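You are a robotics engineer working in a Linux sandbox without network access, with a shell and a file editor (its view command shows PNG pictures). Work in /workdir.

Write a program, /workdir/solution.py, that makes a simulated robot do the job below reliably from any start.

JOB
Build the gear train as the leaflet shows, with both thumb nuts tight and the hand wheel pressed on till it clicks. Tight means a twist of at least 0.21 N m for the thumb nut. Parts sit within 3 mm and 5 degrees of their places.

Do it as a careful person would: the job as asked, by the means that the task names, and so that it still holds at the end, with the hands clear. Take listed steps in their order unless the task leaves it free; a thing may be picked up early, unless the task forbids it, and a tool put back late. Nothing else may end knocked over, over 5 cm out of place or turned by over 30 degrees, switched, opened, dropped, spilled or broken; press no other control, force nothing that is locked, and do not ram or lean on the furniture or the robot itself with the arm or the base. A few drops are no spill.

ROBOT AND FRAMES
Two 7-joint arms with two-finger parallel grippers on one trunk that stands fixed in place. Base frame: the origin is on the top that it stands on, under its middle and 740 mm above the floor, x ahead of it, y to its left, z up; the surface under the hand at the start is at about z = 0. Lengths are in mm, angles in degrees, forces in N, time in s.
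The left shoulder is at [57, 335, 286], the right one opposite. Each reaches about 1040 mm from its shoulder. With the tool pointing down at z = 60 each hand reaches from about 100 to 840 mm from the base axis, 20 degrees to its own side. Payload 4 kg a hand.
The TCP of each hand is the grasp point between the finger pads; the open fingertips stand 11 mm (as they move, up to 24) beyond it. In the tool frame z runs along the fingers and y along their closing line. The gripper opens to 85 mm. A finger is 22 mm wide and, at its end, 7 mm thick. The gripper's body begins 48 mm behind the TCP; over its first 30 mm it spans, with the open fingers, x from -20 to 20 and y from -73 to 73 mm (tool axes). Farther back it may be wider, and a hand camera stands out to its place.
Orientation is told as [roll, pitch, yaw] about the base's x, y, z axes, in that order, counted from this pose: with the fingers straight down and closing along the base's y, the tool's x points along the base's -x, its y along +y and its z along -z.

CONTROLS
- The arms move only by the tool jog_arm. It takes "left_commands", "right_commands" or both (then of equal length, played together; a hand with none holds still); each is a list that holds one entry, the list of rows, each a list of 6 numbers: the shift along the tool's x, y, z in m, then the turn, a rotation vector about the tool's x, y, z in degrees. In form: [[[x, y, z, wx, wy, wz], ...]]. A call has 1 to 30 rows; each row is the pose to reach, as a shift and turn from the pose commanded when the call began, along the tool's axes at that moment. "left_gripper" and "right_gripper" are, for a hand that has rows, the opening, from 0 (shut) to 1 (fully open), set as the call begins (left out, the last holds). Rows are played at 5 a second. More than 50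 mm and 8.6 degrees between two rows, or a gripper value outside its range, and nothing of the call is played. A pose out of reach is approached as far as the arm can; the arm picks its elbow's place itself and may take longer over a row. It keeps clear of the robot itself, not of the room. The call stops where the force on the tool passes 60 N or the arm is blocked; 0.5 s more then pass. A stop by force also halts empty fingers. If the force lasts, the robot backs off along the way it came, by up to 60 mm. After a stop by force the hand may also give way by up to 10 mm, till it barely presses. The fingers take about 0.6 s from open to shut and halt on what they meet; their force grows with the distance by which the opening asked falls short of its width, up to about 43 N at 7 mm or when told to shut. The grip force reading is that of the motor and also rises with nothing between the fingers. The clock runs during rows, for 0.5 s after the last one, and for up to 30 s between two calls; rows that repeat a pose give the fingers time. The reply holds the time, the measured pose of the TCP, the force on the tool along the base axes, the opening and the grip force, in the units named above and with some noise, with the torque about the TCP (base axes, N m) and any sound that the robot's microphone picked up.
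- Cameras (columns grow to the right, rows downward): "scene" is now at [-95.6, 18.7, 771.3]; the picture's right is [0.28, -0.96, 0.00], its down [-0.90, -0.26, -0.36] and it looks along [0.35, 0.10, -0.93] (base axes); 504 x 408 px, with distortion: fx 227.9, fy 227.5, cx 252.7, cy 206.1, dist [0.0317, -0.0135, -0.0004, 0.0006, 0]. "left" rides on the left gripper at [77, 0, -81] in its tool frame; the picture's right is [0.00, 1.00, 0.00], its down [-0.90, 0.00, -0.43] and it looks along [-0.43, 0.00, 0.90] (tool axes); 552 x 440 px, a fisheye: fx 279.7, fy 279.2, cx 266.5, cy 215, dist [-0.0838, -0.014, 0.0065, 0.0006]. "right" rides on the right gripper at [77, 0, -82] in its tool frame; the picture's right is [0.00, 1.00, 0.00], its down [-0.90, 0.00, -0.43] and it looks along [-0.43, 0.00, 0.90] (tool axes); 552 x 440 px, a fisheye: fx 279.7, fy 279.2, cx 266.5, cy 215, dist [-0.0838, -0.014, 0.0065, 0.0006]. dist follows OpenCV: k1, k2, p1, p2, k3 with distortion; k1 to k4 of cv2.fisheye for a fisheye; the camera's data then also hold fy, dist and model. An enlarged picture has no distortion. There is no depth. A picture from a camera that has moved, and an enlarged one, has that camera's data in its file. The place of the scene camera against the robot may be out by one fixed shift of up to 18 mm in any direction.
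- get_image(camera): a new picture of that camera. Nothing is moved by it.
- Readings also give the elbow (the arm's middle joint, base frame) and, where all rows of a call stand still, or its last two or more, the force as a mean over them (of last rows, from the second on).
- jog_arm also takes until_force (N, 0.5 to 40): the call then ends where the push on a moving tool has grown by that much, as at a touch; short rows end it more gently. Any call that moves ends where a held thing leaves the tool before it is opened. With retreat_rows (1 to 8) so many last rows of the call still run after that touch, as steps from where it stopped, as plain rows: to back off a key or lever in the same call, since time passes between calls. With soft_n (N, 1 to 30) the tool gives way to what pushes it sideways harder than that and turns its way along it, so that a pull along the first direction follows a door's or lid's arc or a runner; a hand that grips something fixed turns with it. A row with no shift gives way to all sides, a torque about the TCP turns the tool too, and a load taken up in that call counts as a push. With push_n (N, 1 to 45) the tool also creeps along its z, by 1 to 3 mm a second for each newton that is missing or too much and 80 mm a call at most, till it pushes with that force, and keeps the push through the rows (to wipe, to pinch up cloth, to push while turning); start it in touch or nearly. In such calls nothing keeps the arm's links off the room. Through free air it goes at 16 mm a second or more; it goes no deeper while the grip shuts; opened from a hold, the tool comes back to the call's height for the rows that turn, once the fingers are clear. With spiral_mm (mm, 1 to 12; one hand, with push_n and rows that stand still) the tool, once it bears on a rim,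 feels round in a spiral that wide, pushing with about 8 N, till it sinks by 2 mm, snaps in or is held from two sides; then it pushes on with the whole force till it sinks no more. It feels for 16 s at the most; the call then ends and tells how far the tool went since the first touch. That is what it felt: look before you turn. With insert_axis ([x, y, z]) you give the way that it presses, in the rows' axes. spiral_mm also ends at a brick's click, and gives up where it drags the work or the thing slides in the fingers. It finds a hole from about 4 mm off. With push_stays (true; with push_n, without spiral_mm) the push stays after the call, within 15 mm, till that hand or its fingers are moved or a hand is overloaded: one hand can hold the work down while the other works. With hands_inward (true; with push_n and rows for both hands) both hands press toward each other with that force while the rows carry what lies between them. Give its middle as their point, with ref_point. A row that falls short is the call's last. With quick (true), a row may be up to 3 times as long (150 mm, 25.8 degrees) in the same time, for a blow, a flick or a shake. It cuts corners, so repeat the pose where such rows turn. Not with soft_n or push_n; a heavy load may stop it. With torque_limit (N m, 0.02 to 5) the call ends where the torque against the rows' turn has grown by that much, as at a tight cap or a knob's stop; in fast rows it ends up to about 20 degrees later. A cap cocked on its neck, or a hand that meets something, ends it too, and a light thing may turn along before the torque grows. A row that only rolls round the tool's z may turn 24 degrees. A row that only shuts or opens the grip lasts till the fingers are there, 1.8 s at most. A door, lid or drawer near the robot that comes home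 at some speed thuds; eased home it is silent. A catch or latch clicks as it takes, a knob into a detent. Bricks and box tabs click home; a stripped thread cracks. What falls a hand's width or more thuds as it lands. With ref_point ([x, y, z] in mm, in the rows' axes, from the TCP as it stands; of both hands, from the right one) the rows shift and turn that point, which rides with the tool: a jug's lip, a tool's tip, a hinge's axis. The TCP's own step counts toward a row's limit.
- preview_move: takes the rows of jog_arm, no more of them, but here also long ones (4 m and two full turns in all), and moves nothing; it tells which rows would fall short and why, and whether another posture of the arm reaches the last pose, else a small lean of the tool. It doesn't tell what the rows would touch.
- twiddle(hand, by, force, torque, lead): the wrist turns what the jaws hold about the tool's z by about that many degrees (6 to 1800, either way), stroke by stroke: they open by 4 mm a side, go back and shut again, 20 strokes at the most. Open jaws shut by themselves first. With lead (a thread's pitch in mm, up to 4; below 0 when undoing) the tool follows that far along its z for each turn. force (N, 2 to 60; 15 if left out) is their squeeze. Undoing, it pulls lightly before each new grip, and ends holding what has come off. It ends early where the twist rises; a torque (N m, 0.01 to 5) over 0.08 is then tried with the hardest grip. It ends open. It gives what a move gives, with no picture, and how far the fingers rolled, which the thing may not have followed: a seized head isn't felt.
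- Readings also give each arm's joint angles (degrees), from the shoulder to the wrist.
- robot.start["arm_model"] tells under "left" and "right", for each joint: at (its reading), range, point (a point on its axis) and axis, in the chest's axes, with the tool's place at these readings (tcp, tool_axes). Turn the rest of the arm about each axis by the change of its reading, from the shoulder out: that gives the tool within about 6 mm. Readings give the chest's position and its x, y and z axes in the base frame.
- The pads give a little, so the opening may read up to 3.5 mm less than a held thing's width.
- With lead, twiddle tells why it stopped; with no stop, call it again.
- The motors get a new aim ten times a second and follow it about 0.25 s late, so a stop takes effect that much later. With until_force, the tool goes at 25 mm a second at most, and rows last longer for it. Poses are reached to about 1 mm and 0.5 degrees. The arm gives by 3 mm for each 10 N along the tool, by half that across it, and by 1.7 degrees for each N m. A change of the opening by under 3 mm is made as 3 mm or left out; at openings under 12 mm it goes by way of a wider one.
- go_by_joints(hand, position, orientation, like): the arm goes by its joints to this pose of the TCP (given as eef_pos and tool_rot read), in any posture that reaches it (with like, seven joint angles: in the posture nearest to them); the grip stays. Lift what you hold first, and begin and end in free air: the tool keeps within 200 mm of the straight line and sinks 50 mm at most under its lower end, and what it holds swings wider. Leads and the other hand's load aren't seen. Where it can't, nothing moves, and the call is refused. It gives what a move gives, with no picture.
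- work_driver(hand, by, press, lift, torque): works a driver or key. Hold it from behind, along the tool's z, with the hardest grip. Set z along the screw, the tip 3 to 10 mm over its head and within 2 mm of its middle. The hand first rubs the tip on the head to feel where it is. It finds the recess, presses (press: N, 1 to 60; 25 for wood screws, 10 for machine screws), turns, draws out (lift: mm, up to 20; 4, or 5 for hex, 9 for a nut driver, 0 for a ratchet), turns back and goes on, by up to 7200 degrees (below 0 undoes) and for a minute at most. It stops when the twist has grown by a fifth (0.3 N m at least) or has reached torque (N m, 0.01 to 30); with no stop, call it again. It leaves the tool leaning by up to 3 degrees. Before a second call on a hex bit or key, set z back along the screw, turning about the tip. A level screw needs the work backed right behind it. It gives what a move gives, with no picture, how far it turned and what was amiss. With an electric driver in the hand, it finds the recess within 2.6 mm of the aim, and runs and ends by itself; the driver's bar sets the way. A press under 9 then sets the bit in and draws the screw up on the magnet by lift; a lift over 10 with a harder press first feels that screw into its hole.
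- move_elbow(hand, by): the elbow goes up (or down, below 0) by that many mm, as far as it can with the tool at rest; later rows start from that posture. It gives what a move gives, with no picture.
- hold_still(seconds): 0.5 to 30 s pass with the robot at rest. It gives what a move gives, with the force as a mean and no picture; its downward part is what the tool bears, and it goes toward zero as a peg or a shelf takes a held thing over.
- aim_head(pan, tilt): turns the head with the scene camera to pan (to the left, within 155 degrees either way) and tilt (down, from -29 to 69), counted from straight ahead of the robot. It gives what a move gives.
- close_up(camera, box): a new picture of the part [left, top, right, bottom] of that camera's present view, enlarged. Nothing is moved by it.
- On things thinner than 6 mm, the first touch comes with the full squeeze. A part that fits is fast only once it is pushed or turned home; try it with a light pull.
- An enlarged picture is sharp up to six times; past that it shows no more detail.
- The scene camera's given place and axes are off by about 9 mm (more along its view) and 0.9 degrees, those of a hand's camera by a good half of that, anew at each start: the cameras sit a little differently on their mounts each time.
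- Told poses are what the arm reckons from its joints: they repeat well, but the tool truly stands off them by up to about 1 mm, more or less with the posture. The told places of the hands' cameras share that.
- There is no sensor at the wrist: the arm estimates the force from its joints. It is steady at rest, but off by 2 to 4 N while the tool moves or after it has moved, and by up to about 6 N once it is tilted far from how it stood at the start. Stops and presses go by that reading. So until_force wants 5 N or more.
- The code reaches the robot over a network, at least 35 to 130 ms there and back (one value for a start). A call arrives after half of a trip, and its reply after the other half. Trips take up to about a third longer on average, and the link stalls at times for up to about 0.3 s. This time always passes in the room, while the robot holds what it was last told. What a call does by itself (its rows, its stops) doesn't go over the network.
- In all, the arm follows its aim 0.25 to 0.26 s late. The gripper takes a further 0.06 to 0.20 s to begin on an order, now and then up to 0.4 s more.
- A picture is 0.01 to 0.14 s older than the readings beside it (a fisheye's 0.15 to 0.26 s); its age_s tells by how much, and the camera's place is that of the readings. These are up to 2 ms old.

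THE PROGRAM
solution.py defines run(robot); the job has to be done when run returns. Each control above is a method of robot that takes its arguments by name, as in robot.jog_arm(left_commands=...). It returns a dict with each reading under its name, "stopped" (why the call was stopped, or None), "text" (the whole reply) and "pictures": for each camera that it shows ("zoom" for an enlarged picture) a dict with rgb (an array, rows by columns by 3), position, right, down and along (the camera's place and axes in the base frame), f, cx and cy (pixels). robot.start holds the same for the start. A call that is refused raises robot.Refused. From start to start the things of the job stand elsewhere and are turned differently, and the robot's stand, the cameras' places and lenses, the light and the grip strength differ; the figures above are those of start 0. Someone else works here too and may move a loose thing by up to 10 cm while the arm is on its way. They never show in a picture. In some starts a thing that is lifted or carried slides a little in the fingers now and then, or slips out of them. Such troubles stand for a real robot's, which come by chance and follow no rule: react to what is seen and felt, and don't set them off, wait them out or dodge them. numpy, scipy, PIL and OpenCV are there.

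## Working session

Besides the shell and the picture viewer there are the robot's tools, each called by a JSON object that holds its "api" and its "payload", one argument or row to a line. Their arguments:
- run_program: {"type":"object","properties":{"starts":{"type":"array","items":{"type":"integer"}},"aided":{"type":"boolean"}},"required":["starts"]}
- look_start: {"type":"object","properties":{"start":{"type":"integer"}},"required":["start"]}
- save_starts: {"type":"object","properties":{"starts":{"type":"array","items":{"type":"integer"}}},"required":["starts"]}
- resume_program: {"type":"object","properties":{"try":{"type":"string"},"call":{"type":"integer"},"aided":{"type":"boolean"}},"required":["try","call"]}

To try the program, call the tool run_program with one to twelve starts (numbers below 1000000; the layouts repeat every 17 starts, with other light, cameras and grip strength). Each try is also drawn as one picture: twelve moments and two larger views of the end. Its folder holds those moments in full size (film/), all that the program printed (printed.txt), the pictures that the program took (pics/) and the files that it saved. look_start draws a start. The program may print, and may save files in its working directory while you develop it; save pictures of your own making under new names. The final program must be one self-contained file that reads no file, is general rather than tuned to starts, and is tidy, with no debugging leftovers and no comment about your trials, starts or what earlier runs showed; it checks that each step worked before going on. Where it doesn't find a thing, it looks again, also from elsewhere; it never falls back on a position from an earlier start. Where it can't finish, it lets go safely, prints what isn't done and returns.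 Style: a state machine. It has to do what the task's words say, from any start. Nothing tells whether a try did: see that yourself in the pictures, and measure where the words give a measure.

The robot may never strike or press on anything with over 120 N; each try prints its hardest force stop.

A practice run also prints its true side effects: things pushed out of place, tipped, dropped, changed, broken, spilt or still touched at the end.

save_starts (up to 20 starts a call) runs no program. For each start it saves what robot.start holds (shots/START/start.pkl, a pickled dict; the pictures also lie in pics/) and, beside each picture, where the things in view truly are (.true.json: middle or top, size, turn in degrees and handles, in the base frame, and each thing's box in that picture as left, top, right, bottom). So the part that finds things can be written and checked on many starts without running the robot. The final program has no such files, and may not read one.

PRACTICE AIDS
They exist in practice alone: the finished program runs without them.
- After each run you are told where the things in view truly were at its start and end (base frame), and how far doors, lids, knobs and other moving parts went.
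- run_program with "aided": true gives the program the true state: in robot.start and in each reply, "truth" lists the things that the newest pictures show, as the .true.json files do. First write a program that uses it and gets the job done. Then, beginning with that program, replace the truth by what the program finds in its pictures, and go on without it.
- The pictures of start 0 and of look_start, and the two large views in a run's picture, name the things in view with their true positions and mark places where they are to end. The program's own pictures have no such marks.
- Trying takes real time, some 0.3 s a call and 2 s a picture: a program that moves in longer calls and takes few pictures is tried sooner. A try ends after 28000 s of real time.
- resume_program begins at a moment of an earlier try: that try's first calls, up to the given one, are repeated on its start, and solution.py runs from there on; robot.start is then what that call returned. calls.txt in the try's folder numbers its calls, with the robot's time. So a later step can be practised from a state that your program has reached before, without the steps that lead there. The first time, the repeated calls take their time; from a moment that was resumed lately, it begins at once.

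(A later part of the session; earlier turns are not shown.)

```bash
cd /workdir; cat src/20_view.py src/25_sight.py src/60_eyes.py
```

```text
# ---------------------------------------------------------------------------- pictures


class View:
    """A picture with its camera; the mount corrects the camera's told place and axes."""

    def __init__(self, picture, mount=np.zeros(6)):
        self.picture = picture
        self.rgb = picture["rgb"]
        self.focal = np.array([picture["f"], picture.get("fy", picture["f"])])
        self.centre = np.array([picture["cx"], picture["cy"]])
        u, _, vt = np.linalg.svd([picture["right"], picture["down"], picture["along"]])
        self.told_axes = u @ vt
        self.remount(mount)

    def remount(self, mount):
        self.position = self.picture["position"] + mount[:3] @ self.told_axes
        self.axes = Rotation.from_rotvec(mount[3:], degrees=True).as_matrix().T @ self.told_axes
        return self

    def project(self, points):
        local = (np.asarray(points, float) - self.position) @ self.axes.T
        across, depth = local[..., :2], local[..., 2:]
        if self.picture.get("model") == "fisheye":
            radius = np.linalg.norm(across, axis=-1, keepdims=True) + 1e-9
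            angle = np.arctan2(radius, depth)
            bent = angle * np.polyval([*self.picture["dist"][3::-1], 1.0], angle ** 2)
            return across * bent / radius * self.focal + self.centre
        return across / np.maximum(depth, 1.0) * self.focal + self.centre

    def on_level(self, pixels, z):
        """Where the rays through pixels of an enlarged picture meet a height."""
        slopes = (np.asarray(pixels, float) - self.centre) / self.focal
        rays = slopes @ self.axes[:2] + self.axes[2]
        return self.position + rays * ((z - self.position[2]) / rays[..., 2:])


def enlarge(link, name, whole, points, spread=1.5):
    """An enlarged picture of the part of a camera's whole view that holds the points."""
    pixels = np.clip(whole.project(points), whole.centre - spread * whole.focal,
                     whole.centre + spread * whole.focal)
    size = np.array(whole.rgb.shape[1::-1])
    low, high = np.clip(pixels.min(0), 0, size - 24), np.clip(pixels.max(0), 24, size)
    box = [int(edge) for edge in (*low, *np.maximum(high, low + 24))]
    return link("close_up", camera=name, box=box)["pictures"]["zoom"]


# ---------------------------------------------------------------------------- outlines

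WOOD_SHARES = (0.435, 0.345, 0.22)      # of red, green and blue in the table's colour
NEUTRAL = (0.24, 0.30, 0.46)
PALETTE = {     # relative to the table's colour: the three shares, least and most brightness
    "wood": ((0.333, 0.333, 0.333), 0.62, 1.5),
    "murky": ((0.333, 0.333, 0.333), 0.0, 0.42),
    "red": ((0.57, 0.19, 0.24), 0.12, 0.9),
    "orange": ((0.50, 0.30, 0.20), 0.25, 1.2),
    "yellow": ((0.41, 0.42, 0.17), 0.2, 1.3),
    "green": ((0.15, 0.49, 0.36), 0.1, 0.9),
    "blue": ((0.12, 0.23, 0.65), 0.2, 1.2),
    "purple": ((0.21, 0.17, 0.62), 0.2, 1.3),
    "black": ((0.28, 0.31, 0.41), 0.0, 0.33),
    "grey": (NEUTRAL, 0.6, 1.15),
    "white": (NEUTRAL, 1.55, 9.0),
}


def wood_colour(rgb):
    """The table's colour in a picture; None if too little of it shows."""
    pixels = cv2.blur(rgb, (5, 5))[::4, ::4].reshape(-1, 3).astype(float)
    total = pixels.sum(1, keepdims=True) + 1
    wooden = (np.linalg.norm(pixels / total - WOOD_SHARES, axis=1) < 0.065) & (total[:, 0] > 110)
    return np.median(pixels[wooden], 0) if wooden.mean() > 0.08 else None


def holes(mask):
    """The small gaps in a mask."""
    _, labels, boxes, _ = cv2.connectedComponentsWithStats(np.uint8(~mask))
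    return (boxes[:, cv2.CC_STAT_AREA] < mask.size / 50)[labels] & ~mask


def hulls(mask):
    """The convex hulls of those patches of a mask that fill most of theirs."""
    filled = np.zeros(mask.shape, np.uint8)
    for outline in cv2.findContours(np.uint8(mask), cv2.RETR_EXTERNAL, cv2.CHAIN_APPROX_SIMPLE)[0]:
        hull = cv2.convexHull(outline)
        if cv2.contourArea(outline) > cv2.contourArea(hull) / 2:
            cv2.fillConvexPoly(filled, hull, 1)
    return filled > 0


class Sight(View):
    """A view whose pixels are sorted by colour, and of which some are hidden by known things."""

    def __init__(self, picture, mount, wood):
        super().__init__(picture, mount)
        relative = cv2.GaussianBlur(self.rgb.astype(np.float32), (0, 0), 0.8) / wood
        relative = (relative + 0.08 * np.array(NEUTRAL)).astype(np.float32)
        shares, level = relative / relative.sum(2, keepdims=True), np.log(relative.mean(2))
        self.gaps = {}
        for name, (own, least, most) in PALETTE.items():
            excess = level - np.clip(level, math.log(least + 1e-3), math.log(most))
            self.gaps[name] = np.hypot(np.linalg.norm(shares - np.float32(own), axis=2),
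                                       0.2 * excess)
        self.maps = {}
        self.hidden = np.zeros(self.rgb.shape[:2], bool)

    def likeness(self, colours):
        """From 1 on these colours to -1 on the others."""
        if colours not in self.maps:
            own = np.min([self.gaps[name] for name in colours], 0)
            other = np.min([gap for name, gap in self.gaps.items() if name not in colours], 0)
            likeness = np.clip(2 * (other - own) / (other + own + 0.01), -1, 1)
            if colours == PILLAR.colours:
                sheen = self.gaps["grey"] == other
                likeness[sheen & hulls(likeness > 0)] = 1
            if "wood" not in colours:
                likeness[holes(likeness > 0)] = 1
            self.maps[colours] = likeness
        return np.where(self.hidden, 0, self.maps[colours])

    def scale(self, point):
        """Pixels to the mm at a point."""
        return self.focal[0] / max((point - self.position) @ self.axes[2], 20.0)

    def sample(self, image, pixels):
        return map_coordinates(image, [pixels[..., 1], pixels[..., 0]], order=1)

    def cover(self, solids, margin=0.0):
        """The pixels that convex solids cover."""
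        mask = np.zeros(self.rgb.shape[:2], np.uint8)
        for solid in solids:
            ahead = solid[(solid - self.position) @ self.axes[2] > 15]
            if len(ahead) > 2:
                hull = cv2.convexHull(np.int32(np.round(self.project(ahead) * 8)))
                cv2.fillConvexPoly(mask, hull, 1, shift=3)
                if margin:
                    width = min(100, round(2 * margin * self.scale(ahead.mean(0))))
                    cv2.polylines(mask, [hull], True, 1, max(1, width), shift=3)
        return mask > 0

    def without(self, solids, margin=0.0):
        """This sight with some more things hidden."""
        sight = copy.copy(self)
        sight.hidden = self.hidden | self.cover(solids, margin)
        return sight

    def share_seen(self, solids):
        points = np.concatenate(solids)
        points = (points + points.mean(0)) / 2
        if np.min((points - self.position) @ self.axes[2]) < 30:
            return 0.0
        return self.sample(np.float32(~self.hidden), self.project(points)).mean()

    def agreement(self, colours, solids):
        """How well a patch of colour and the solids overlap, from 0 to 1, their very edge aside."""
        inside = self.cover(solids)
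        width = 2 * max(1, round(0.7 * self.scale(solids[0].mean(0)))) + 1
        edge = cv2.morphologyEx(np.uint8(inside), cv2.MORPH_GRADIENT, np.ones((width, width))) > 0
        counted = self.cover(solids, 8.0) & ~edge & ~self.hidden
        inside, patch = inside[counted], self.likeness(colours)[counted] > 0
        return (inside & patch).sum() / ((inside | patch).sum() + 1)

    def match(self, pattern, places, yaws):
        """The placement at which a pattern best shows, and how well, from -1 to 1.

        The pattern pairs colours with the points of a thing that should show them.
        """
        scores = np.zeros((len(yaws), len(places)))
        for colours, points in pattern:
            likeness = self.likeness(colours)
            for row, yaw in zip(scores, yaws):
                placed = places[:, None] + to_base((0, 0, 0, yaw), points)
                row += self.sample(likeness, self.project(placed)).mean(1) / len(pattern)
        turn, place = np.unravel_index(scores.argmax(), scores.shape)
        return np.array([*places[place], yaws[turn]]), scores.max()

    def patches(self, colours, z):
        """The middle pixel of each whole patch of these colours, and its area at a height."""
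        mask = self.likeness(colours) > 0
        if colours == PILLAR.colours:       # the fringe of a hidden dark thing is no patch
            mask = self.maps[colours] > 0
        _, labels, boxes, middles = cv2.connectedComponentsWithStats(np.uint8(mask))
        cut = {0, *labels[[0, -1]].ravel(), *labels[:, [0, -1]].ravel()}
        whole = set(np.unique(labels[~self.hidden])) - cut
        return [(pixel, area / self.scale(self.on_level(pixel, z)) ** 2)
                for label, (pixel, area) in enumerate(zip(middles, boxes[:, cv2.CC_STAT_AREA]))
                if area > 20 and label in whole]


class Trace:
    """Points along the outline of some solids, each with where that edge shows in a picture."""

    def __init__(self, sight, likeness, solids, reach):
        points = np.concatenate(solids)
        pixels = sight.project(points)
        self.sight, self.scale = sight, sight.scale(points.mean(0))
        blends, normals, first = [], [], 0
        for solid in solids:
            own = np.float32(pixels[first:first + len(solid)])
            corners = first + cv2.convexHull(own, returnPoints=False).ravel()
            sides = pixels[np.roll(corners, -1)] - pixels[corners]
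            lengths = np.r_[0, np.cumsum(np.linalg.norm(sides, axis=1))]
            marks = np.arange(0, lengths[-1], max(self.scale, lengths[-1] / 200))
            side, share = np.divmod(np.interp(marks, lengths, np.arange(len(lengths))), 1)
            side = side.astype(int) % len(corners)
            blends.append(np.c_[corners[side], np.roll(corners, -1)[side], share])
            normals.append(sides[side, ::-1] * (1, -1) / np.diff(lengths)[side, None])
            first += len(solid)
        self.blends, self.normals = np.concatenate(blends), np.concatenate(normals)
        self.find_edges(likeness, sight.cover(solids), self.pixels(points), reach * self.scale)

    def pixels(self, points):
        a, b = points[self.blends[:, :2].T.astype(int)]
        return self.sight.project(a + (b - a) * self.blends[:, 2:])

    def find_edges(self, likeness, covered, outline, reach):
        steps = np.linspace(-1, 1, 41) * max(reach, 3.0)
        profiles = self.sight.sample(likeness, outline[:, None]
                                     + steps[:, None] * self.normals[:, None])
        sums = np.cumsum(profiles, 1)
        last, rows = np.minimum(sums.argmax(1), len(steps) - 2), np.arange(len(outline))
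        inner, outer = profiles[rows, last], profiles[rows, last + 1]
        offsets = steps[last] + (steps[1] - steps[0]) * inner / np.maximum(inner - outer, 1e-6)
        good = (inner > 0) & (outer < 0) & (sums[rows, last] > 2)
        good &= sums[rows, last] - sums[:, -1] > 2
        good &= self.sight.sample(np.float32(covered), outline + 2.5 * self.normals) < 0.5
        self.edges = (outline + offsets[:, None] * self.normals)[good]
        self.blends, self.normals = self.blends[good], self.normals[good]

    def misses(self, points):
        return ((self.pixels(points) - self.edges) * self.normals).sum(1) / self.scale


def fit(sights, colours, solids_at, spreads, reaches):
    """The changes, of about these spreads, that lay the solids' outline on the edges of a colour.

    Each round looks for edges within its reach. The outline may be wider or narrower all round.
    """
    likenesses = [sight.likeness(colours) for sight in sights]
    changes = np.zeros(len(spreads))
    stiffness = np.diag(1 / np.r_[spreads, 0.7] ** 2)
    for reach in reaches:
        solids = solids_at(changes)
        traces = [Trace(sight, likeness, solids, reach)
                  for sight, likeness in zip(sights, likenesses) if sight.share_seen(solids)]

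        def misses(values):
            points = np.concatenate(solids_at(values))
            return np.concatenate([[]] + [trace.misses(points) for trace in traces])

        base = misses(changes)
        slopes = [(misses(changes + nudge) - base) / 0.05 for nudge in 0.05 * np.eye(len(changes))]
        slopes = np.array([*slopes, np.ones(len(base))])
        weights = np.ones(len(base))
        for _ in range(5):
            step = -np.linalg.solve(slopes * weights @ slopes.T + stiffness,
                                    slopes * weights @ base + stiffness @ np.r_[changes, 0])
            weights = 1 / (1 + ((base + step @ slopes) / (reach / 3)) ** 2) ** 2
        changes = changes + step[:-1]
    solids_at(changes)
    return changes


# ---------------------------------------------------------------------------- finding things

GOOD_MATCH = 0.9            # of an outline with a patch, from which a part is plainly seen
FAIR_MATCH = 0.68
CLEARLY = 0.06              # by so much a less usual way of lying has to match better
MOSTLY = 0.6                # of a part has to be in sight for it to be judged
SHADES = {SPACER: (1.0, math.inf), PILLAR: (0.0, 0.62)}     # of colourless parts on the grey plate
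HEAD_TILT = 66.0
TILES = grid((90, 440), (-390, 0, 390))     # the middles of the head camera's enlarged pictures
TILE_HALF = (210.0, 230.0)
DARK = ("grey", "black")
NOT_WHITE = ("wood", *DARK)
PLATE_PATTERN = (
    (DARK, grid(range(-115, 116, 23), (-35, 0, 35), PLATE_TOP)),
    (("wood",), rectangle(np.add(PLATE_HALF, 12), 0, 8)),
    (("white", "blue"), grid(range(-100, 101, 20), [STAND_OFFSET], STAND_TOP + 6)))
BRIDGE_PATTERN = (      # about the middle of its ring
    (("blue",), disc((0, 0, 0), 8.5, 12)),
    (("white",), grid(range(-160, 55, 12), (-8, 8))),
    (NOT_WHITE, grid(range(-160, 55, 12), (-19, 19))))
ROUND_PLATE = rectangle((165, 100), PLATE_TOP, 5) + (0, 28, 0)
LEAFLET_SLOPE = np.array([(1, 0, 0), (0, *LEAFLET_RIDGE), (0, 0, 0)])
LEAFLET_FACE = grid((-LEAFLET_HALF_WIDTH, LEAFLET_HALF_WIDTH), (0, 1)) @ LEAFLET_SLOPE
LEAFLET_PATTERN = (
    (("white",), (rectangle((200, 0.47), 0, 15) + (0, 0.5, 0)) @ LEAFLET_SLOPE),
    (("white", "grey"), grid(range(-180, 181, 30), (0.1, 0.2, 0.5, 0.8)) @ LEAFLET_SLOPE),
    (("wood",), (rectangle((224, 0.54), 0, 15) + (0, 0.5, 0)) @ LEAFLET_SLOPE))


def rated(sights, part):
    quality = np.mean([sight.agreement(part.kind.colours, part.solids) for sight in sights])
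    return replace(part, quality=quality)


def refined(sights, part, freely=False):
    """The part laid onto its outline; freely, also in its height and its tilt."""
    def changed(changes):
        return part.moved(changes[:3], *changes[3:])

    turns = part.directed
    spreads = np.array([10, 10, 8 * freely, 15 * turns, 8 * turns * freely]) + 0.01
    changes = fit(sights, part.kind.colours, lambda changes: changed(changes).solids, spreads,
                  (10, 6, 6, 6))
    return rated(sights, changed(changes))


def lies(kind, tilts):
    """The ways in which a round part may lie on a level of height 0, upright first."""
    for tilt, yaw in [(0, 0), *itertools.product(tilts, range(0, 360, 20))]:
        part = Part(kind, np.zeros(3), yaw, tilt)
        if tilt < 180 or yaw == 0:
            yield part.moved(-part.middle * (1, 1, 0) - part.bottom * UP)


def likeliest(sights, parts, freely=False):
    """Of the ways that a part may lie, the one that best explains the sights."""
    upright = refined(sights, parts[0], freely)
    if upright.quality > GOOD_MATCH and len(sights) == 1:
        return upright
    likely = cheapest(parts[1:], lambda part: -rated(sights, part).quality)[:3]
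    best = max((refined(sights, part, freely) for part in likely), key=lambda part: part.quality)
    return best if best.fallen and best.quality > upright.quality + CLEARLY else upright


def sighted(sights, part):
    """Where the lines of sight through the patches nearest to a part meet."""
    weights, sums = 0.001 * np.eye(3), 0.001 * part.middle
    for sight in sights:
        seen = [sight.on_level(pixel, part.middle[2])
                for pixel, area in sight.patches(part.kind.colours, part.middle[2])
                if area > part.kind.radius ** 2]
        for point in sorted(seen, key=lambda point: distance(point, part.middle))[:1]:
            ray = (point - sight.position) / np.linalg.norm(point - sight.position)
            across = np.eye(3) - np.outer(ray, ray)
            weights, sums = weights + across, sums + across @ point
    return np.linalg.solve(weights, sums)


def shade(sight, part):
    """How bright the top of a part is against what shows beside it."""
    grey, top = cv2.blur(sight.rgb.mean(2), (3, 3)) + 5, part.kind.height
    rim, beside = (np.median(sight.sample(grey, sight.project(part.place(points))))
                   for points in (disc((0, 0, top), part.kind.radius - 1.5, 48),
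                                  grid((-6, 0, 6), (-16, 16), top)))
    return rim / beside


def register(sights, plate, mount, spreads):
    """The camera's mount and the plate's placement that best explain sights of the plate.

    The spreads are those of the camera's place, of its axes and of the plate's place.
    """
    def placement(changes):
        return plate + np.insert(changes[6:], 2, 0)

    def outline(changes):
        for sight in sights:
            sight.remount(mount + changes[:6])
        return [to_base(placement(changes), slab(PLATE_HALF, 4, PLATE_TOP, 9))]

    spreads = np.repeat(spreads, 3) * np.r_[np.ones(8), 0.2] + 0.001
    changes = fit(sights, DARK, outline, spreads, (18, 12, 8, 4, 2, 1.5, 1))
    return mount + changes[:6], placement(changes)


def near(sight, pattern, rough, name):
    """A thing's placement, in a closer sight than the one that gave its rough placement."""
    places = rough[:3] + grid(range(-36, 37, 3), range(-36, 37, 3))
    placement, score = sight.match(pattern, places, rough[3] + np.arange(-9, 10, 1.5))
    if score < 0.3:
        raise Setback(f"the {name} is not to be seen")
    return placement


class Eyes:
    """Finds things in the cameras' pictures, and keeps the bench up to date."""

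    def __init__(self, link, bench):
        self.link, self.bench = link, bench
        self.mount = np.zeros(6)    # of the head's camera
        self.whole = None           # its whole view
        self.woods = {name: wood_colour(picture["rgb"])
                      for name, picture in link.robot.start["pictures"].items()}

    def sight(self, camera, picture, mount):
        """A picture sorted by colour, against the table's colour in it or in the one before."""
        woods = (wood_colour(picture["rgb"]), self.woods[camera], 400 * np.array(WOOD_SHARES))
        self.woods[camera] = next(wood for wood in woods if wood is not None)
        return Sight(picture, mount, self.woods[camera])

    def head_sight(self, points):
        sight = self.sight("scene", enlarge(self.link, "scene", self.whole, points), self.mount)
        return sight.without([solid for arm in self.bench.arms for solid in arm.solids])

    def hand_sight(self, arm, points):
        fingers = [(radius * BALL + centre) @ arm.axes.T + arm.position
                   for *centre, radius in hand_spheres(arm.opening) if centre[2] > -80]
        return self.sight(arm.side, arm.picture(points), arm.mount).without(fingers, 1.5)

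    # ------------------------------------------------------------------ the fixed things

    def survey(self, pan):
        self.link("aim_head", pan=pan, tilt=HEAD_TILT)
        self.link("hold_still", seconds=0.5)
        self.mount = np.zeros(6)
        self.whole = self.sight("scene", self.link("get_image", camera="scene")["pictures"]["scene"],
                                self.mount)
        rough, _ = self.whole.match(PLATE_PATTERN, grid(range(60, 650, 12), range(-500, 501, 12)),
                                    range(0, 360, 9))
        sight = self.head_sight(to_base(rough, ROUND_PLATE))
        _, plate = register([sight], near(sight, PLATE_PATTERN, rough, "plate"), self.mount, (0, 0, 10))
        self.bench.plate, self.bench.leaflet = plate, self.find_leaflet(plate)

    def find_leaflet(self, plate):
        """It stands behind the plate and faces the same way."""
        places = to_base(plate, grid(range(-252, 253, 6), range(110, 400, 6)))
        rough, _ = self.whole.match(LEAFLET_PATTERN, places, plate[3] + np.arange(-12, 13, 2))
        sight = self.head_sight(to_base(rough, LEAFLET_FACE * 1.2 - (0, 40, 0)))
        rough = near(sight, LEAFLET_PATTERN, rough, "leaflet")

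        def placement(changes):
            return rough + np.insert(changes, 2, 0)

        return placement(fit([sight], ("white",),
                             lambda changes: [to_base(placement(changes), LEAFLET_FACE)],
                             (10, 10, 2), (10, 5, 3)))

    def calibrate(self, arm, sights):
        """Finds both the plate and how the camera sits on the hand, from sights all round it."""
        if len(sights) < 3:
            raise Setback(f"the {arm.side} hand cannot look round the base plate")
        rough = np.mean([near(sight, PLATE_PATTERN, self.bench.plate, "plate") for sight in sights], 0)
        arm.mount, arm.plate = register(sights, rough, arm.mount, (4, 0.7, 10))

    def anchor(self, plate):
        """Corrects the head's camera by the plate as the hands have found it."""
        sight = self.head_sight(to_base(self.bench.plate, ROUND_PLATE))
        shift = sight.told_axes @ (plate - self.bench.plate)[:3]
        self.mount, _ = register([sight], plate, self.mount + np.r_[shift, 0, 0, 0], (10, 0.9, 0))
        self.whole.remount(self.mount)
        self.bench.plate, self.bench.leaflet = plate, self.find_leaflet(plate)

    # ------------------------------------------------------------------ the loose parts

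    def look_round(self):
        self.bench.tiles = [self.head_sight(middle + rectangle(TILE_HALF, 0)) for middle in TILES]
        self.update(self.bench.tiles)

    def blind_spots(self):
        """The places on the table that the robot's own shoulders and trunk hide from the head."""
        eye = self.whole.position
        hiders = [arm.shoulder + 50 * UP for arm in self.bench.arms] + [BRACKET.max(0) * (1, 0, 1)]
        return [eye + (hider - eye) * eye[2] / (eye[2] - hider[2]) for hider in hiders]

    def focus(self, sight, kind, but=None):
        """The sight without the known things that could hide a part or be taken for one."""
        bench = self.bench
        others = [solid for part in bench.parts + bench.mounted if part is not but
                  for solid in part.solids]
        sight = sight.without(others + bench.pins(), 2.0).without(bench.scenery(), 5.0)
        return sight.without(bench.fixtures(), 2.0) if kind is SPACER else sight

    def update(self, sights):
        for kind in self.bench.wanted():
            for sight in sights:
                self.follow(sight, kind)
                self.discover(self.focus(sight, kind), kind)

    def follow(self, sight, kind):
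        """Finds the known parts again, or forgets them where their places are seen empty."""
        for part in [part for part in self.bench.parts if part.kind is kind]:
            own = self.focus(sight, kind, but=part)
            if own.share_seen(part.solids) > MOSTLY:
                self.bench.parts.remove(part)
                if part.checked or kind is BRIDGE:
                    self.take_in(own, refined([own], part))
                else:
                    self.take_in(own, self.round_part(own, kind, own.project(part.middle)))

    def discover(self, sight, kind):
        if kind is BRIDGE:
            for pixel, area in sight.patches(("blue",), STAND_TOP):
                if 120 < area < 700:
                    self.take_in(sight, self.bridge(sight, pixel))
            return
        for pixel, area in sight.patches(kind.colours, kind.centre):
            if kind.radius ** 2 < area < 4 * kind.radius * (kind.height + kind.radius):
                self.take_in(sight, self.round_part(sight, kind, pixel))

    def take_in(self, sight, part):
        known = any(other.kind is part.kind and distance(other.middle, part.middle) < 12
                    for other in self.bench.parts)
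        if (not known and part.quality > FAIR_MATCH and self.bench.holds(part.foot)
                and sight.share_seen(part.solids) > MOSTLY):
            self.bench.parts.append(part)

    def round_part(self, sight, kind, pixel):
        floor = self.bench.floor(sight.on_level(pixel, kind.centre))
        return likeliest([sight], [
            lie.moved(sight.on_level(pixel, floor + lie.middle[2]) - lie.middle)
            for lie in lies(kind, kind.falls)])

    @staticmethod
    def bridge(sight, pixel):
        """The bridge whose blue ring would be at a pixel."""
        place = sight.on_level([pixel], STAND_TOP + BRIDGE.height)
        ring, _ = sight.match(BRIDGE_PATTERN, place, range(0, 360, 2))
        foot = to_base(ring, (-BRIDGE_RING, 0, -BRIDGE.height))
        return refined([sight], Part(BRIDGE, foot, ring[3]))

    def examine(self, part, sights):
        """Finds from the first three clear sights how a part lies, and how high."""
        sights = (self.focus(sight, part.kind, but=part) for sight in sights)
        clear = (sight for sight in sights if sight.share_seen(part.solids) > MOSTLY)
        sights = list(itertools.islice(clear, 3))
        self.bench.parts.remove(part)
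        if len(sights) == 1:
            part = refined(sights, part)
        elif sights and part.kind is BRIDGE:
            part = refined(sights, refined(sights, part, True), True)
        elif sights:
            part = self.lying(sights, part.kind, sighted(sights, part))
        if part.quality > FAIR_MATCH:
            self.bench.parts.append(replace(part, checked=True))

    def lying(self, sights, kind, middle):
        """A round part that rests on the level, unless it is clearly propped on something."""
        below = at_height(middle, self.bench.floor(middle))
        resting = likeliest(sights, [lie.moved(below) for lie in lies(kind, kind.falls)])
        propped = likeliest(sights, [lie.moved(middle - lie.middle)
                                     for lie in lies(kind, range(20, 181, 20))], freely=True)
        sunk = clearances(self.bench.fixture_blocks(0), resting.points).min() < -3
        return propped if sunk or propped.quality > resting.quality + CLEARLY else resting

    def part_on_pin(self, arm, step):
        """The step's part at whatever height it sits on its pin; None if it is not there."""
        kind = step.kind
        part = Part(kind, to_base(arm.plate, (step.station, 0, step.seat)), arm.plate[3])
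        sight = self.hand_sight(arm, np.concatenate([part.points, disc(part.middle, 55)]))
        if kind in SHADES:
            return part if SHADES[kind][0] < shade(sight, part) < SHADES[kind][1] else None
        part = max((rated([sight], part.moved(rise * UP)) for rise in range(-3, 60, 3)),
                   key=lambda part: part.quality)
        shift = fit([sight], kind.colours, lambda shift: part.moved(shift).solids,
                    (0.05, 0.05, 5), (6, 6, 6))
        part = rated([sight], part.moved(shift))
        return replace(part, checked=True) if part.quality > 0.5 else None
```

```bash
cd /workdir; cat dev/log.py dev/fault.py dev/states.py; cat work/ed.py work/lib.py work/fake.py work/t_exam.py work/d.sh; ls runs | tail -20
```

```text
# ======== dev logging
import pickle, time as _time
np.set_printoptions(precision=1,suppress=True,linewidth=200)
LOG=[]; DET=open('detail.txt','w'); CUR={}
def det(*a): print(*a,file=DET); DET.flush()
_call=Link.__call__
CAP=1500
def _snap(b):
    P=lambda p:(p.kind.name,p.foot.copy(),p.yaw,p.tilt,p.quality,p.checked)
    return dict(parts=[P(p) for p in b.bench.parts],mounted=[P(p) for p in b.bench.mounted],part=b.part and P(b.part),plate=b.bench.plate,leaflet=b.bench.leaflet,arms=[(a.mount.copy(),a.plate) for a in b.arms],mount=b.eyes.mount.copy(),woods=dict(b.eyes.woods))
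def _logged(self,control,**k):
    CUR['all']=CUR.get('all',0)+1
    if CUR['all']>CAP or _time.process_time()>900: raise RuntimeError('dev cap')
    r=_call(self,control,**k); b=CUR.get('b')
    st=CUR.get('state','')
    if control=='preview_move':
        if 'fall short' in r['text']: det('     preview',r['text'][:170])
        return r
    if control in('close_up','get_image'):
        for n,p in r['pictures'].items():
            LOG.append(dict(state=st,tag=st,cam=k['camera'],pic=dict(p,rgb=cv2.imencode('.jpg',p['rgb'][...,::-1],[cv2.IMWRITE_JPEG_QUALITY,98,cv2.IMWRITE_JPEG_SAMPLING_FACTOR,cv2.IMWRITE_JPEG_SAMPLING_FACTOR_444])[1]),snap=_snap(b),truth=r.get('truth'),read={a:v for a,v in self.readings.items() if a not in('pictures','truth','text')},step=len(STEPS)-len(b.steps),grip=b.grip and dict(width=b.grip.hold.width,foot=b.grip.foot.copy(),lean=b.grip.lean,sense=b.grip.sense),kind=b.part.kind.name if b.part else None))
        CUR['n']=CUR.get('n',0)+1; det('   pic',len(LOG)-1,k['camera'])
        return r
    CUR['n']=CUR.get('n',0)+1
    side='left' if 'left_commands' in k else 'right' if 'right_commands' in k else k.get('hand')
    if control in('move_elbow','go_by_joints'): det('  ',control,np.array(r[side+'_joint angles']),r['stopped'] or '')
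    elif side:
        arm=[a for a in b.arms if a.side==side][0]; s=''
        if b.part is not None and r.get('truth'):
            c=[t for t in r['truth'] if t['name']==b.part.kind.name]
            if c:
                t=min(c,key=lambda t:np.linalg.norm(np.array(t['centre'])-arm.position)); v=arm.axes.T@(np.array(t['centre'])-arm.position)
                s=f"| {t['centre']} rel {v} tilt {t['tilt']} z {t['foot_top_z']}"
                if b.grip is not None and st in('carry','grasp','set_down','seat','align') and arm.opening<b.part.kind.width+4:
                    if CUR.get('g') is not b.grip: CUR['g']=b.grip; CUR['v']=v
                    if np.linalg.norm(v-CUR['v'])>2: s+=' !!SLIDE'; print('SLIDE',b.part.kind.name,st,v-CUR['v'],t['tilt']); CUR['v']=v
        ex=[x[:90] for x in r['text'].split('\n') if not x.startswith(('left_','right_','chest','head pan','time')) and 'allow' not in x and 'stopped in' not in x]
        opts={a:v for a,v in k.items() if 'commands' not in a and a!='hand'}
        det(f"  {CUR['n']} {r['time']} {side[0]} {arm.pose} w{arm.opening}/{r[side+'_grasp_force']:.0f} F{np.array(r[side+'_wrist_force'])}",opts or '',(r['stopped'] or '')[-150:-60] if control=='jog_arm' and 'commanded' in (r['stopped'] or '') else r['stopped'] or '',ex or '',s)
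    return r
Link.__call__=_logged
def _wrap(name):
    f=getattr(Builder,name)
    def g(self):
        CUR['b']=self; CUR['state']=name; det(name.upper(),self.steps[0].kind.name if self.steps else '', 'cpu',round(_time.process_time()))
        try: r=f(self)
        except Setback as e: det('SETBACK',e); raise
        if name in('approach','examine','search','take_stock','inspect'):
            ps=self.bench.parts if name=='take_stock' else self.candidates() if self.steps and name!='inspect' else []
            T=[t for t in (LOG[-1]['truth'] or [])]
            for p in ps:
                c=sorted([t for t in T if t['name']==p.kind.name],key=lambda t:distance(t['centre'],p.foot))[:1]
                det('   part',p.kind.name,p.foot,f'yaw {p.yaw:.0f} tilt {p.tilt:.0f} q {p.quality:.2f}','checked'*p.checked,*[f"| err {p.place((0,0,p.kind.height/2))-t['centre']} tilt {t['tilt']}" for t in c])
            if name in('examine','search'): print(name[0].upper(),end=' ')
        if name=='choose_grasp':
            p=self.plan; det('  plan',p.arm.side,self.part.foot,np.array(list(vars(p.hold).values())),round(p.goal_heading),p.spot)
            if self.part.fallen or p.hold.room<16: print(('R' if p.hold.rights(self.part) else 'M')+'t'*(p.hold.room<16),end=' ')
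        return r
    setattr(Builder,name,g)
for _n in STATES: 
    if hasattr(Builder,_n): _wrap(_n)
_run=run
def run(robot):
    try: _run(robot)
    finally:
        pickle.dump(LOG,open('log.pkl','wb')); det('END cpu',_time.process_time()); print('calls',CUR.get('n'),'cpu',round(_time.process_time()))
_park=Arm.park
def _p(self):
    _park(self); det('   parked',self.side,np.array(self.reading('joint angles')))
Arm.park=_p

# ======== practice only: drop parts on purpose, skip the long nut turning
CAP=2000
STEPS=tuple(replace(s,seat=66) if s.kind is NUT else s for s in STEPS)
Arm.twist=lambda self,by,torque: True
_carry=Builder.carry; DONE=set(); RNG={}
def _dropping(self):
    n=len(self.steps)
    rng=RNG.setdefault(0,np.random.default_rng(int(abs(self.arms[0].mount[0])*1e6)))
    if n in DONE: return _carry(self)
    DONE.add(n)
    if rng.random()>DROP.get(self.step.kind.name,0.6): return _carry(self)
    CUR['state']='drop'
    arm=self.arm; way=self.bench.way_to(arm,self.grip.lifted(self.goal()),self.grip.body)
    poses=subdivide([arm.pose,*way],20,6)
    k=min(int(rng.integers(0,FAR)),len(poses)-1); lean=np.array([0,0,0,0,rng.uniform(-14,14)])
    if not arm.in_range(poses[k]+lean,10): lean*=0
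    arm.follow([*poses[:k],poses[k]+lean])
    rows=arm.rows(poses[k:k+3]+lean); arm.jog(rows+rows[-1:]*8,self.grip.hold.width+10)
    print('DROP',self.step.kind.name,'at',to_local(self.bench.plate,poses[k][:3]).round())
    det('DROP'); raise Setback('dropped')
Builder.carry=_dropping
def _frun(self):
    state=self.survey
    while self.steps:
        while state and self.steps and self.patience>0:
            self.patience-=1
            try: state=state()
            except Setback as s:
                if str(s)!='dropped': print(f'{self.step.kind.name}: {s}')
                self.patience-=8; state=self.recover
        if self.steps:
            print('FAILED',self.step.kind.name); det('FAILED')
            if self.holding() or self.step.kind in (PILLAR,BRIDGE): break
            self.bench.mounted.append(Part(self.step.kind,np.array([-300,0,0.]))); self.steps.pop(0); self.begin_step(); state=self.recover
    self.finish()
Builder.run=_frun
DROP={'red gear':.2,'yellow gear':.2,'green gear':.3,'blue pinion':.9,'long pillar':.7,'bearing bridge':.9,'hand wheel':1}; FAR=6
STATES='survey calibrate take_stock find search examine choose_grasp approach grasp carry set_down align seat tighten press inspect recover put_aside finish'.split()
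def sub(f,a,b,n=1):
    f='/workdir/'+f
    s=open(f).read(); assert s.count(a)>=1,(f,a); assert n!=1 or s.count(a)==1,(f,a,s.count(a)); open(f,'w').write(s.replace(a,b))
import glob,pickle,sys,os
src=''.join(open(f).read() for f in sorted(glob.glob('/workdir/src/*.py')))
exec(compile(src,'solution_src','exec'))
sys.path.insert(0,'/workdir/work')
from mont import montage
np.set_printoptions(precision=2,suppress=True,linewidth=200)
KINDS={k.name:k for k in (RED,YELLOW,GREEN,SPACER,PINION,PILLAR,BRIDGE,NUT,WHEEL)}
def load(r):
    L=pickle.load(open(sorted(glob.glob(f'/workdir/runs/*_start{r}/log.pkl'))[-1] if isinstance(r,int) else f'/workdir/runs/{r}/log.pkl','rb'))
    for e in L:
        if e['pic']['rgb'].ndim<3: e['pic']['rgb']=cv2.imdecode(e['pic']['rgb'],1)[...,::-1].copy()
    return L
FULL=[54,57,61,62,64,66]; PART=[20,22,27,28]; SURV=[68,69,70,72,73,75,76,77,80,82,84]
def tparts(truth): return [Part(KINDS[t['name']],np.array([*t['centre'][:2],t['foot_top_z'][0]]),t['yaw'] if t['name']=='bearing bridge' else 0) for t in truth or [] if t['name'] in KINDS and t['tilt']<3]
def tplate(L):
    t=[t for e in L[:8] for t in e['truth'] if t['name']=='bearing bridge'][0]
    return np.array([*(np.array([*t['centre'][:2],0])-85*direction(t['yaw']+90)),t['yaw']])
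def tleaf(L):
    t=([t for e in L for t in e['truth'] or [] if t['name']=='leaflet']+[None])[0]
    if t is None: return np.full(4,np.nan)
    return np.array([*(np.array([*t['centre'][:2],0])-93.5*direction(t['yaw']+90)),t['yaw']])
from lib import *
import time
class FArm:
    def __init__(s,side): s.side=side; s.sign=1 if side=='left' else -1; s.mount=np.zeros(6); s.plate=None; s.shoulder=np.array([57,335*s.sign,286.]); s.e=None
    def reading(s,n): return s.e['read'][f'{s.side}_{n}']
    position=Arm.position; axes=Arm.axes; opening=Arm.opening
    def picture(s,points): return s.e['pic']
class FLink:
    def __init__(s,L):
        s.L=L; s.queue=[]
        class R: pass
        s.robot=R(); s.robot.start={'pictures':{c:[e for e in L if e['cam']==c and e['tag'] in('survey','cal')][0]['pic'] for c in('scene','left','right')}}
    def __call__(s,control,**k):
        if control=='get_image': return {'pictures':{'scene':s.L[0]['pic']}}
        if control=='close_up': return {'pictures':{'zoom':s.queue.pop(0)['pic']}}
def setup(r,cache=True):
    L=load(r); arms=[FArm('left'),FArm('right')]; b=Bench(arms); link=FLink(L); ey=Eyes(link,b)
    tag=lambda t:[e for e in L if e['tag']==t]
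    f=f'/workdir/work/cache_{r}.pkl'
    def hs(e):
        a=arms[e['cam']=='right']; a.e=e; return ey.hand_sight(a,None)
    if cache and os.path.exists(f):
        arms[0].mount,arms[0].plate,arms[1].mount,arms[1].plate,ey.mount,b.plate,b.leaflet=pickle.load(open(f,'rb')); ey.whole=View(L[0]['pic'],ey.mount)
        return L,b,ey,link,hs
    link.queue=tag('plate')+tag('leaflet'); ey.survey(0); b.first=(b.plate.copy(),b.leaflet.copy())
    for a in arms: ey.calibrate(a,[hs(e) for e in tag('cal') if e['cam']==a.side])
    link.queue=tag('plate')+tag('leaflet'); ey.anchor((arms[0].plate+arms[1].plate)/2)
    pickle.dump((arms[0].mount,arms[0].plate,arms[1].mount,arms[1].plate,ey.mount,b.plate,b.leaflet),open(f,'wb'))
    return L,b,ey,link,hs
def compare(parts,truth):
    out=[]; T=tparts(truth); used=set()
    for t in T:
        c=[p for p in parts if p.kind is t.kind and distance(p.foot,t.foot)<30]
        if not c: out.append('MISS '+t.kind.name+str(t.foot)); continue
        p=min(c,key=lambda p:distance(p.foot,t.foot)); used.add(id(p))
        out.append(f"{t.kind.name[:3] if t.kind is not PINION else 'pin'} {distance(p.foot,t.foot):.0f}/{p.quality*100:.0f}"+(f'T{p.tilt:.0f}' if p.tilt>1 else ''))
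    out+=[f'FALSE {p.kind.name}{p.foot.round(0)} {p.quality:.2f} T{p.tilt:.0f}' for p in parts if id(p) not in used]
    return ' '.join(out)
def crop(s,own,kind,centre,parts=(),half=45,size=200):
    p=s.project(centre); k=size/(2*half*s.scale(centre))
    M=np.array([[k,0,size/2-k*p[0]],[0,k,size/2-k*p[1]]]); W=lambda im,fl=cv2.INTER_CUBIC:cv2.warpAffine(im,M,(size,size),flags=fl)
    im=W(s.rgb[...,::-1].copy()); lk=W(np.float32(own.likeness(kind.colours)),cv2.INTER_LINEAR); hid=W(np.uint8(own.hidden),cv2.INTER_NEAREST)>0
    im[hid]=im[hid]*.6+np.array([90,0,90])
    cv2.drawContours(im,cv2.findContours(np.uint8(lk>0),cv2.RETR_LIST,cv2.CHAIN_APPROX_NONE)[0],-1,(255,255,0),1)
    for part,c in parts:
        for so in part.solids: cv2.polylines(im,[cv2.convexHull(np.int32(np.round(s.project(so)@M[:,:2].T+M[:,2])))],True,c,1)
    return im
def replay(L,i):
    e=L[i]; s=e['snap']; P=lambda t:Part(KINDS[t[0]],*t[1:])
    arms=[FArm('left'),FArm('right')]; b=Bench(arms,s['plate'],s['leaflet'],[P(t) for t in s['parts']],[P(t) for t in s['mounted']],measured=True)
    for a,(m,p) in zip(arms,s['arms']): a.mount,a.plate,a.e,a.hand_length=m,p,e,309.5
    ey=Eyes.__new__(Eyes); ey.bench=b; ey.mount=s['mount']; ey.woods=dict(s['woods'])
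    if e['cam']=='scene': sight=ey.sight('scene',e['pic'],ey.mount).without([x for a in arms for x in a.solids])
    else: sight=ey.hand_sight(arms[e['cam']=='right'],None)
    return b,ey,sight
for _n in 'solids pose azimuth wound wrist_turn in_range swing'.split(): setattr(FArm,_n,Arm.__dict__[_n])
from fake import *
import itertools as it
def groups(L):
    for st,g in it.groupby(range(len(L)),key=lambda i:(L[i]['state'],str(L[i]['snap']['part']))):
        if st[0]=='examine': yield list(g)
def run_one(L,g):
    b,ey,s=replay(L,g[0]); t=L[g[0]]['snap']['part']; part=[p for p in b.parts if p.kind.name==t[0] and distance(p.foot,t[1])<1][0]
    sights=[replay(L,i)[2] for i in g]; owns=[ey.focus(s,part.kind,but=part) for s in sights]; old=list(b.parts); t0=time.time(); ey.examine(part,sights)
    new=[p for p in b.parts if p not in old]
    return part,new[0] if new else None,sights,owns,time.time()-t0
if __name__=='__main__':
  ims=[];labs=[]
  for r in sys.argv[1:]:
    L=load(int(r) if r.isdigit() else r); seen=set()
    for g in groups(L):
        t=L[g[0]]['snap']['part']; T=[x for i in g for x in L[i]['truth'] or [] if x['name']==t[0]]
        if not T: continue
        x=min(T,key=lambda x:distance(x['centre'],t[1]))
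        if tuple(x['centre']) in seen: continue
        seen.add(tuple(x['centre']))
        part,p,sights,owns,dt=run_one(L,g)
        if p is None: print(r,g,t[0],'LOST',x['centre'],x['tilt']); bad=True
        else:
            e=p.place((0,0,p.kind.height/2))-x['centre']; tt=x['tilt'] if p.kind not in(PILLAR,SPACER) else min(x['tilt'],180-x['tilt']); pt=p.tilt if p.kind not in(PILLAR,SPACER) else min(p.tilt,180-p.tilt)
            bad=np.linalg.norm(e)>3 or abs(pt-tt)>6 or p.quality<.8
            print(r,g[0],len(g),t[0],f'tilt {p.tilt:.0f}/{x["tilt"]} q {p.quality:.2f} err',e.round(1),f'{dt:.1f}s','<<<'*int(bad))
        if bad:
            for s,o in zip(sights[:3],owns): ims.append(crop(s,o,part.kind,np.array(x['centre']),[(p or part,(0,255,0) if p else (0,0,255))],45,260)); labs.append(f'{r} {g[0]}')
  if ims: montage(ims[:36],'/workdir/work/m.png',6,1,labs)
#!/bin/bash
# d.sh RUN PATTERN before after [nth] [width]
f=/workdir/runs/$1/detail.txt; n=$(grep -n "$2" $f | sed -n "${5:-1}p" | cut -d: -f1)
sed -n "$((n-$3)),$((n+$4))p" $f | grep -v "${X:-preview\|move_elbow\|parked}" | sed "s/{'[a-z]*_gripper': [0-9.]*}//; s/  */ /g; s/the force on the tool changed.*commanded p/TOUCH/" | cut -c1-${6:-180}
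022_start125
022_start127
022_start128
022_start131
022_start133
022_start135
023_start136
023_start137
023_start138
023_start139
023_start143
023_start146
023_start147
023_start149
024_start136
024_start137
024_start138
024_start139
024_start146
024_start147
```

```bash
cd /workdir; cp -r src work/src_ctx6; grep -n "SETBACK\|DROP\|FAILED" runs/024_start136/detail.txt | head -30; work/d.sh 024_start136 "SETBACK no clear" 30 12
```

```text
253:DROP
447:DROP
498:SETBACK no clear way for the left arm
501:SETBACK no clear way for the left arm
504:SETBACK no clear way for the left arm
507:SETBACK no clear way for the left arm
510:SETBACK no clear way for the left arm
513:SETBACK no clear way for the left arm
516:SETBACK no clear way for the left arm
519:SETBACK no clear way for the left arm
522:SETBACK no clear way for the left arm
525:SETBACK no clear way for the left arm
526:FAILED
 part long pillar [ 67.5 -77.2 15. ] yaw 10 tilt 90 q 0.96 checked | err [ 1.6 -0.6 1. ] tilt 90
FIND long pillar cpu 22
CHOOSE_GRASP long pillar cpu 22
 plan left [ 67.5 -77.2 15. ] [ 9.8 -36. 9.2 19.2 16. 0. 0. ] 5 [102.1 164.7 0. ]
APPROACH long pillar cpu 23
 334 600.4 l [269.4 641.9 292.9 9.9 -36.3] w35.5/0 F[-1. 0.4 -0.3] | [299.0, 193.0, 31.0] rel [116.3 447.3 239.5] tilt 0 z [10.0, 53.0]
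 335 604.2 l [436.9 229.9 209.4 10. -36.1] w35.5/0 F[-1. 0.6 -0.7] | [299.0, 193.0, 31.0] rel [ -9.8 12.5 227.9] tilt 0 z [10.0, 53.0]
 336 608.0 l [ 86.7 -72.2 126.9 9.8 -35.6] w35.5/0 F[ 0.8 -2.1 -2. ] | [87.0, -73.0, 14.0] rel [65.9 0.8 91.7] tilt 90 z [3.0, 26.0]
 pic 68 left
 339 610.2 l [ 86.3 -73.5 122.9 9.2 -36.1] w35.5/0 F[-1.3 -0.8 0. ] | [87.0, -73.0, 14.0] rel [64.8 -0.2 87.5] tilt 90 z [3.0, 26.0]
 340 613.6 l [ 86.4 -73.6 71.4 9.3 -36.1] w35.5/0 F[-1.1 -2. -0.6] {'until_force': 9.0} | [87.0, -73.0, 14.0] rel [34.4 -0.4 46. ] tilt 90 z [3.0, 26.0]
 pic 69 left
 part long pillar [ 68. -76.2 15. ] yaw 9 tilt 90 q 0.79 checked | err [2.2 0.1 1. ] tilt 90
GRASP long pillar cpu 23
 343 615.9 l [ 86.5 -73.7 71.5 8.7 -36.1] w35.5/0 F[-1.4 -1.2 -1.3] | [87.0, -73.0, 14.0] rel [34.4 -0.5 46.1] tilt 90 z [3.0, 26.0]
 344 616.8 l [ 86.6 -73.1 71.6 8.7 -36.1] w35.5/0 F[-2. -1.6 -0.9] | [87.0, -73.0, 14.0] rel [34.3 0. 46.3] tilt 90 z [3.0, 26.0]
 345 619.6 l [ 87.1 -73.2 33.4 8.8 -36.1] w35.5/0 F[-0.9 -2.3 -0.2] {'until_force': 9.0} | [87.0, -73.0, 14.0] rel [11.4 -0.2 15.7] tilt 90 z [3.0, 26.0]
 346 621.3 l [ 87. -73.2 33.5 8.8 -35.6] w16.3/51 F[-1.5 -1.4 0.8] | [87.0, -73.0, 14.0] rel [11.4 -0.2 15.8] tilt 90 z [3.0, 26.0]
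 347 623.1 l [ 88.1 -72.9 126.3 9. -36. ] w16.3/51 F[-0.1 -1.2 -2.2] | [88.0, -72.0, 107.0] rel [11.4 -0.9 15.6] tilt 90 z [95.0, 119.0]
CARRY long pillar cpu 23
 348 628.3 l [ 82.9 162.7 116.8 5.5 54.7] w16.3/51 F[ 0.5 -1.6 1.4] | [102.0, 165.0, 118.0] rel [12.1 -0.4 15. ] tilt 0 z [97.0, 140.0]
SET_DOWN long pillar cpu 23
 349 629.2 l [ 84.2 162.9 116.8 5.5 54.1] w16.3/51 F[-0.9 -0.8 1.5] | [104.0, 165.0, 118.0] rel [12.6 -0.2 15.4] tilt 0 z [97.0, 140.0]
 350 634.8 l [ 84.5 163.4 23.2 5.5 54.2] w16.3/51 F[-0.1 -0.6 2.2] {'until_force': 9.0} | [104.0, 166.0, 25.0] rel [13. -0.7 14.9] tilt 0 z [3.0, 46.0]
 351 636.6 l [ 84.5 163.4 23.2 5.5 54.2] w33.7/0 F[ 0. -0.5 2.3] | [104.0, 166.0, 21.0] rel [ 9.7 -0.7 17.2] tilt 0 z [0.0, 43.0]
 352 637.9 l [ 84.4 163. 128. 5.5 54.1] w33.7/0 F[ 0. -0.9 0.5] | [104.0, 166.0, 21.0] rel [-75.1 -1.2 78.8] tilt 0 z [0.0, 43.0]
FIND long pillar cpu 23
EXAMINE long pillar cpu 23
SETBACK no clear way for the left arm
RECOVER long pillar cpu 26
TAKE_STOCK long pillar cpu 26
SETBACK no clear way for the left arm
RECOVER long pillar cpu 29
TAKE_STOCK long pillar cpu 29
SETBACK no clear way for the left arm
RECOVER long pillar cpu 31
TAKE_STOCK long pillar cpu 31
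SETBACK no clear way for the left arm
RECOVER long pillar cpu 34
TAKE_STOCK long pillar cpu 34
SETBACK no clear way for the left arm
```

```bash
cd /workdir; grep -n "SETBACK\|DROP\|FAILED\|SLIDE" runs/024_start137/detail.txt | cut -c1-150 | head -40; grep -h "spiral_mm" runs/02[2-4]*/detail.txt runs/01[78]*/detail.txt | sed 's/.*spiral_mm/spiral_mm/' | cut -c1-260 | head -20
```

```text
241:DROP
289:SETBACK the fingers met something on the way down
372:DROP
420:SETBACK the fingers closed to 42.0 mm
606:DROP
732:SETBACK it is not home
773:  584 1096.4 r [302.3 123.8  77.1  44.8  -1.9] w26.1/39 F[-12.8   3.5   8.2] {'push_n': 10, 'spiral_mm': 8}  ['the right tool went since the first
797:DROP
847:  638 1188.1 l [369.2 191.1 123.3  44.8  -0.5] w26.4/39 F[-2.1  0.2  1.6]    | [369.0, 191.0, 109.0] rel [-0.1 -0.1 14.3] tilt 0 z [102.0, 117.0] 
857:SETBACK it is not on its pin
912:SETBACK it is not home
952:SETBACK it is not home
993:SETBACK it is not home
1035:SETBACK it is not home
1080:SETBACK it is not home
1081:FAILED
1119:DROP
1202:DROP
spiral_mm': 3} stopped in row 5 (left hand): it sank and bears again, or is hel ['the left tool went since the first touch: [-0.8, 0.6, -49.9]'] | [313.0, -207.0, 17.0] rel [ 1.  -0.2 20.6] tilt 0 z [12.0, 22.0]
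spiral_mm': 3} stopped in row 5 (right hand): it sank and bears again, or is hel ['the right tool went since the first touch: [-0.7, 0.8, -48.9]'] | [231.0, -125.0, 31.0] rel [-0.4  0.5 17.5] tilt 0 z [10.0, 53.0]
spiral_mm': 3} stopped in row 5 (left hand): it sank and bears again, or is hel ['the left tool went since the first touch: [-0.2, 0.5, -49.5]'] | [313.0, -137.0, 17.0] rel [ 0.6  0.6 20.9] tilt 1 z [12.0, 22.0]
spiral_mm': 3} stopped in row 5 (left hand): it sank and bears again, or is hel ['the left tool went since the first touch: [-0.9, 1.2, -0.1]'] | [231.0, -54.0, 31.0] rel [-0.  -0.5 18. ] tilt 0 z [10.0, 53.0]
spiral_mm': 3} stopped in row 5 (right hand): it sank and bears again, or is hel ['the right tool went since the first touch: [-0.5, 0.2, -49.0]'] | [370.0, -193.0, 31.0] rel [ 0.1  0.  17.7] tilt 180 z [10.0, 53.0]
spiral_mm': 3} stopped in row 5 (right hand): it sank and bears again, or is hel ['the right tool went since the first touch: [-0.5, -1.7, 0.0]'] | [262.0, 85.0, 44.0] rel [ 0.2  0.1 34.7] tilt 1 z [12.0, 77.0]
spiral_mm': 3} stopped in row 5 (right hand): it sank and bears again, or is hel ['the right tool went since the first touch: [-0.3, 0.5, -13.1]'] | [371.0, 193.0, 80.0] rel [ 1.   0.3 17.7] tilt 179 z [59.0, 102.0]
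spiral_mm': 5} stopped in row 5 (right hand): it sank and bears again, or is hel ['the right tool went since the first touch: [-0.6, 0.5, -48.9]'] | [370.0, 193.0, 31.0] rel [ 0.1  0.2 17.8] tilt 180 z [10.0, 53.0]
spiral_mm': 3} stopped in row 5 (right hand): it sank and bears again, or is hel ['the right tool went since the first touch: [-0.2, 0.1, -49.7]'] | [217.0, 41.0, 17.0] rel [ 0.7 -0.5 20. ] tilt 0 z [12.0, 22.0]
spiral_mm': 3} stopped in row 5 (right hand): it sank and bears again, or is hel ['the right tool went since the first touch: [-3.0, -3.1, -11.7]'] | [190.0, 14.0, 67.0] rel [ 0.8 -1.  34.4] tilt 4 z [34.0, 100.0]
spiral_mm': 5} stopped in row 5 (right hand): it sank and bears again, or is hel ['the right tool went since the first touch: [1.2, 1.4, -13.0]'] | [191.0, 15.0, 51.0] rel [ 1.  -1.  34.7] tilt 1 z [19.0, 84.0]
spiral_mm': 3} stopped in row 5 (left hand): it sank and bears again, or is hel ['the left tool went since the first touch: [1.3, 1.2, -5.1]'] | [343.0, 166.0, 79.0] rel [ 3.3 -0.3 20.5] tilt 16 z [49.0, 108.0]
spiral_mm': 5} stopped in row 5 (left hand): it sank and bears again, or is hel ['the left tool went since the first touch: [-0.4, 1.0, 0.0]'] | [343.0, 166.0, 79.0] rel [ 2.9  0.3 20.4] tilt 17 z [49.0, 108.0]
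spiral_mm': 8}  ['the left tool went since the first touch: [-1.8, -2.6, -1.2]'] | [341.0, 164.0, 77.0] rel [ 3.   0.2 20.8] tilt 11 z [51.0, 104.0]
spiral_mm': 3} stopped in row 5 (left hand): it sank and bears again, or is hel ['the left tool went since the first touch: [-0.5, -0.4, -0.1]'] | [288.0, 111.0, 17.0] rel [ 1.7  0.3 20.4] tilt 0 z [12.0, 22.0]
spiral_mm': 3} stopped in row 5 (right hand): it sank and bears again, or is hel ['the right tool went since the first touch: [-1.0, -0.8, -0.1]'] | [369.0, 193.0, 31.0] rel [ 0.3 -0.8 18. ] tilt 0 z [10.0, 53.0]
spiral_mm': 3} stopped in row 5 (right hand): it sank and bears again, or is hel ['the right tool went since the first touch: [-0.4, -0.8, -0.1]'] | [339.0, 162.0, 32.0] rel [ 0.8  0.1 18.3] tilt 0 z [12.0, 52.0]
spiral_mm': 3} stopped in row 5 (left hand): it sank and bears again, or is hel ['the left tool went since the first touch: [0.1, -0.7, -49.0]'] | [370.0, 193.0, 31.0] rel [ 0.   0.2 17.9] tilt 0 z [10.0, 53.0]
spiral_mm': 3} stopped in row 5 (left hand): it sank and bears again, or is hel ['the left tool went since the first touch: [-0.9, -0.3, -49.0]'] | [231.0, 54.0, 31.0] rel [-0.2  0.2 17.5] tilt 180 z [10.0, 53.0]
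spiral_mm': 3}  ['the right tool went since the first touch: [-0.8, -0.9, -0.6]'] | [300.0, 123.0, 56.0] rel [ 0.2  0.1 21.4] tilt 0 z [53.0, 59.0]
```

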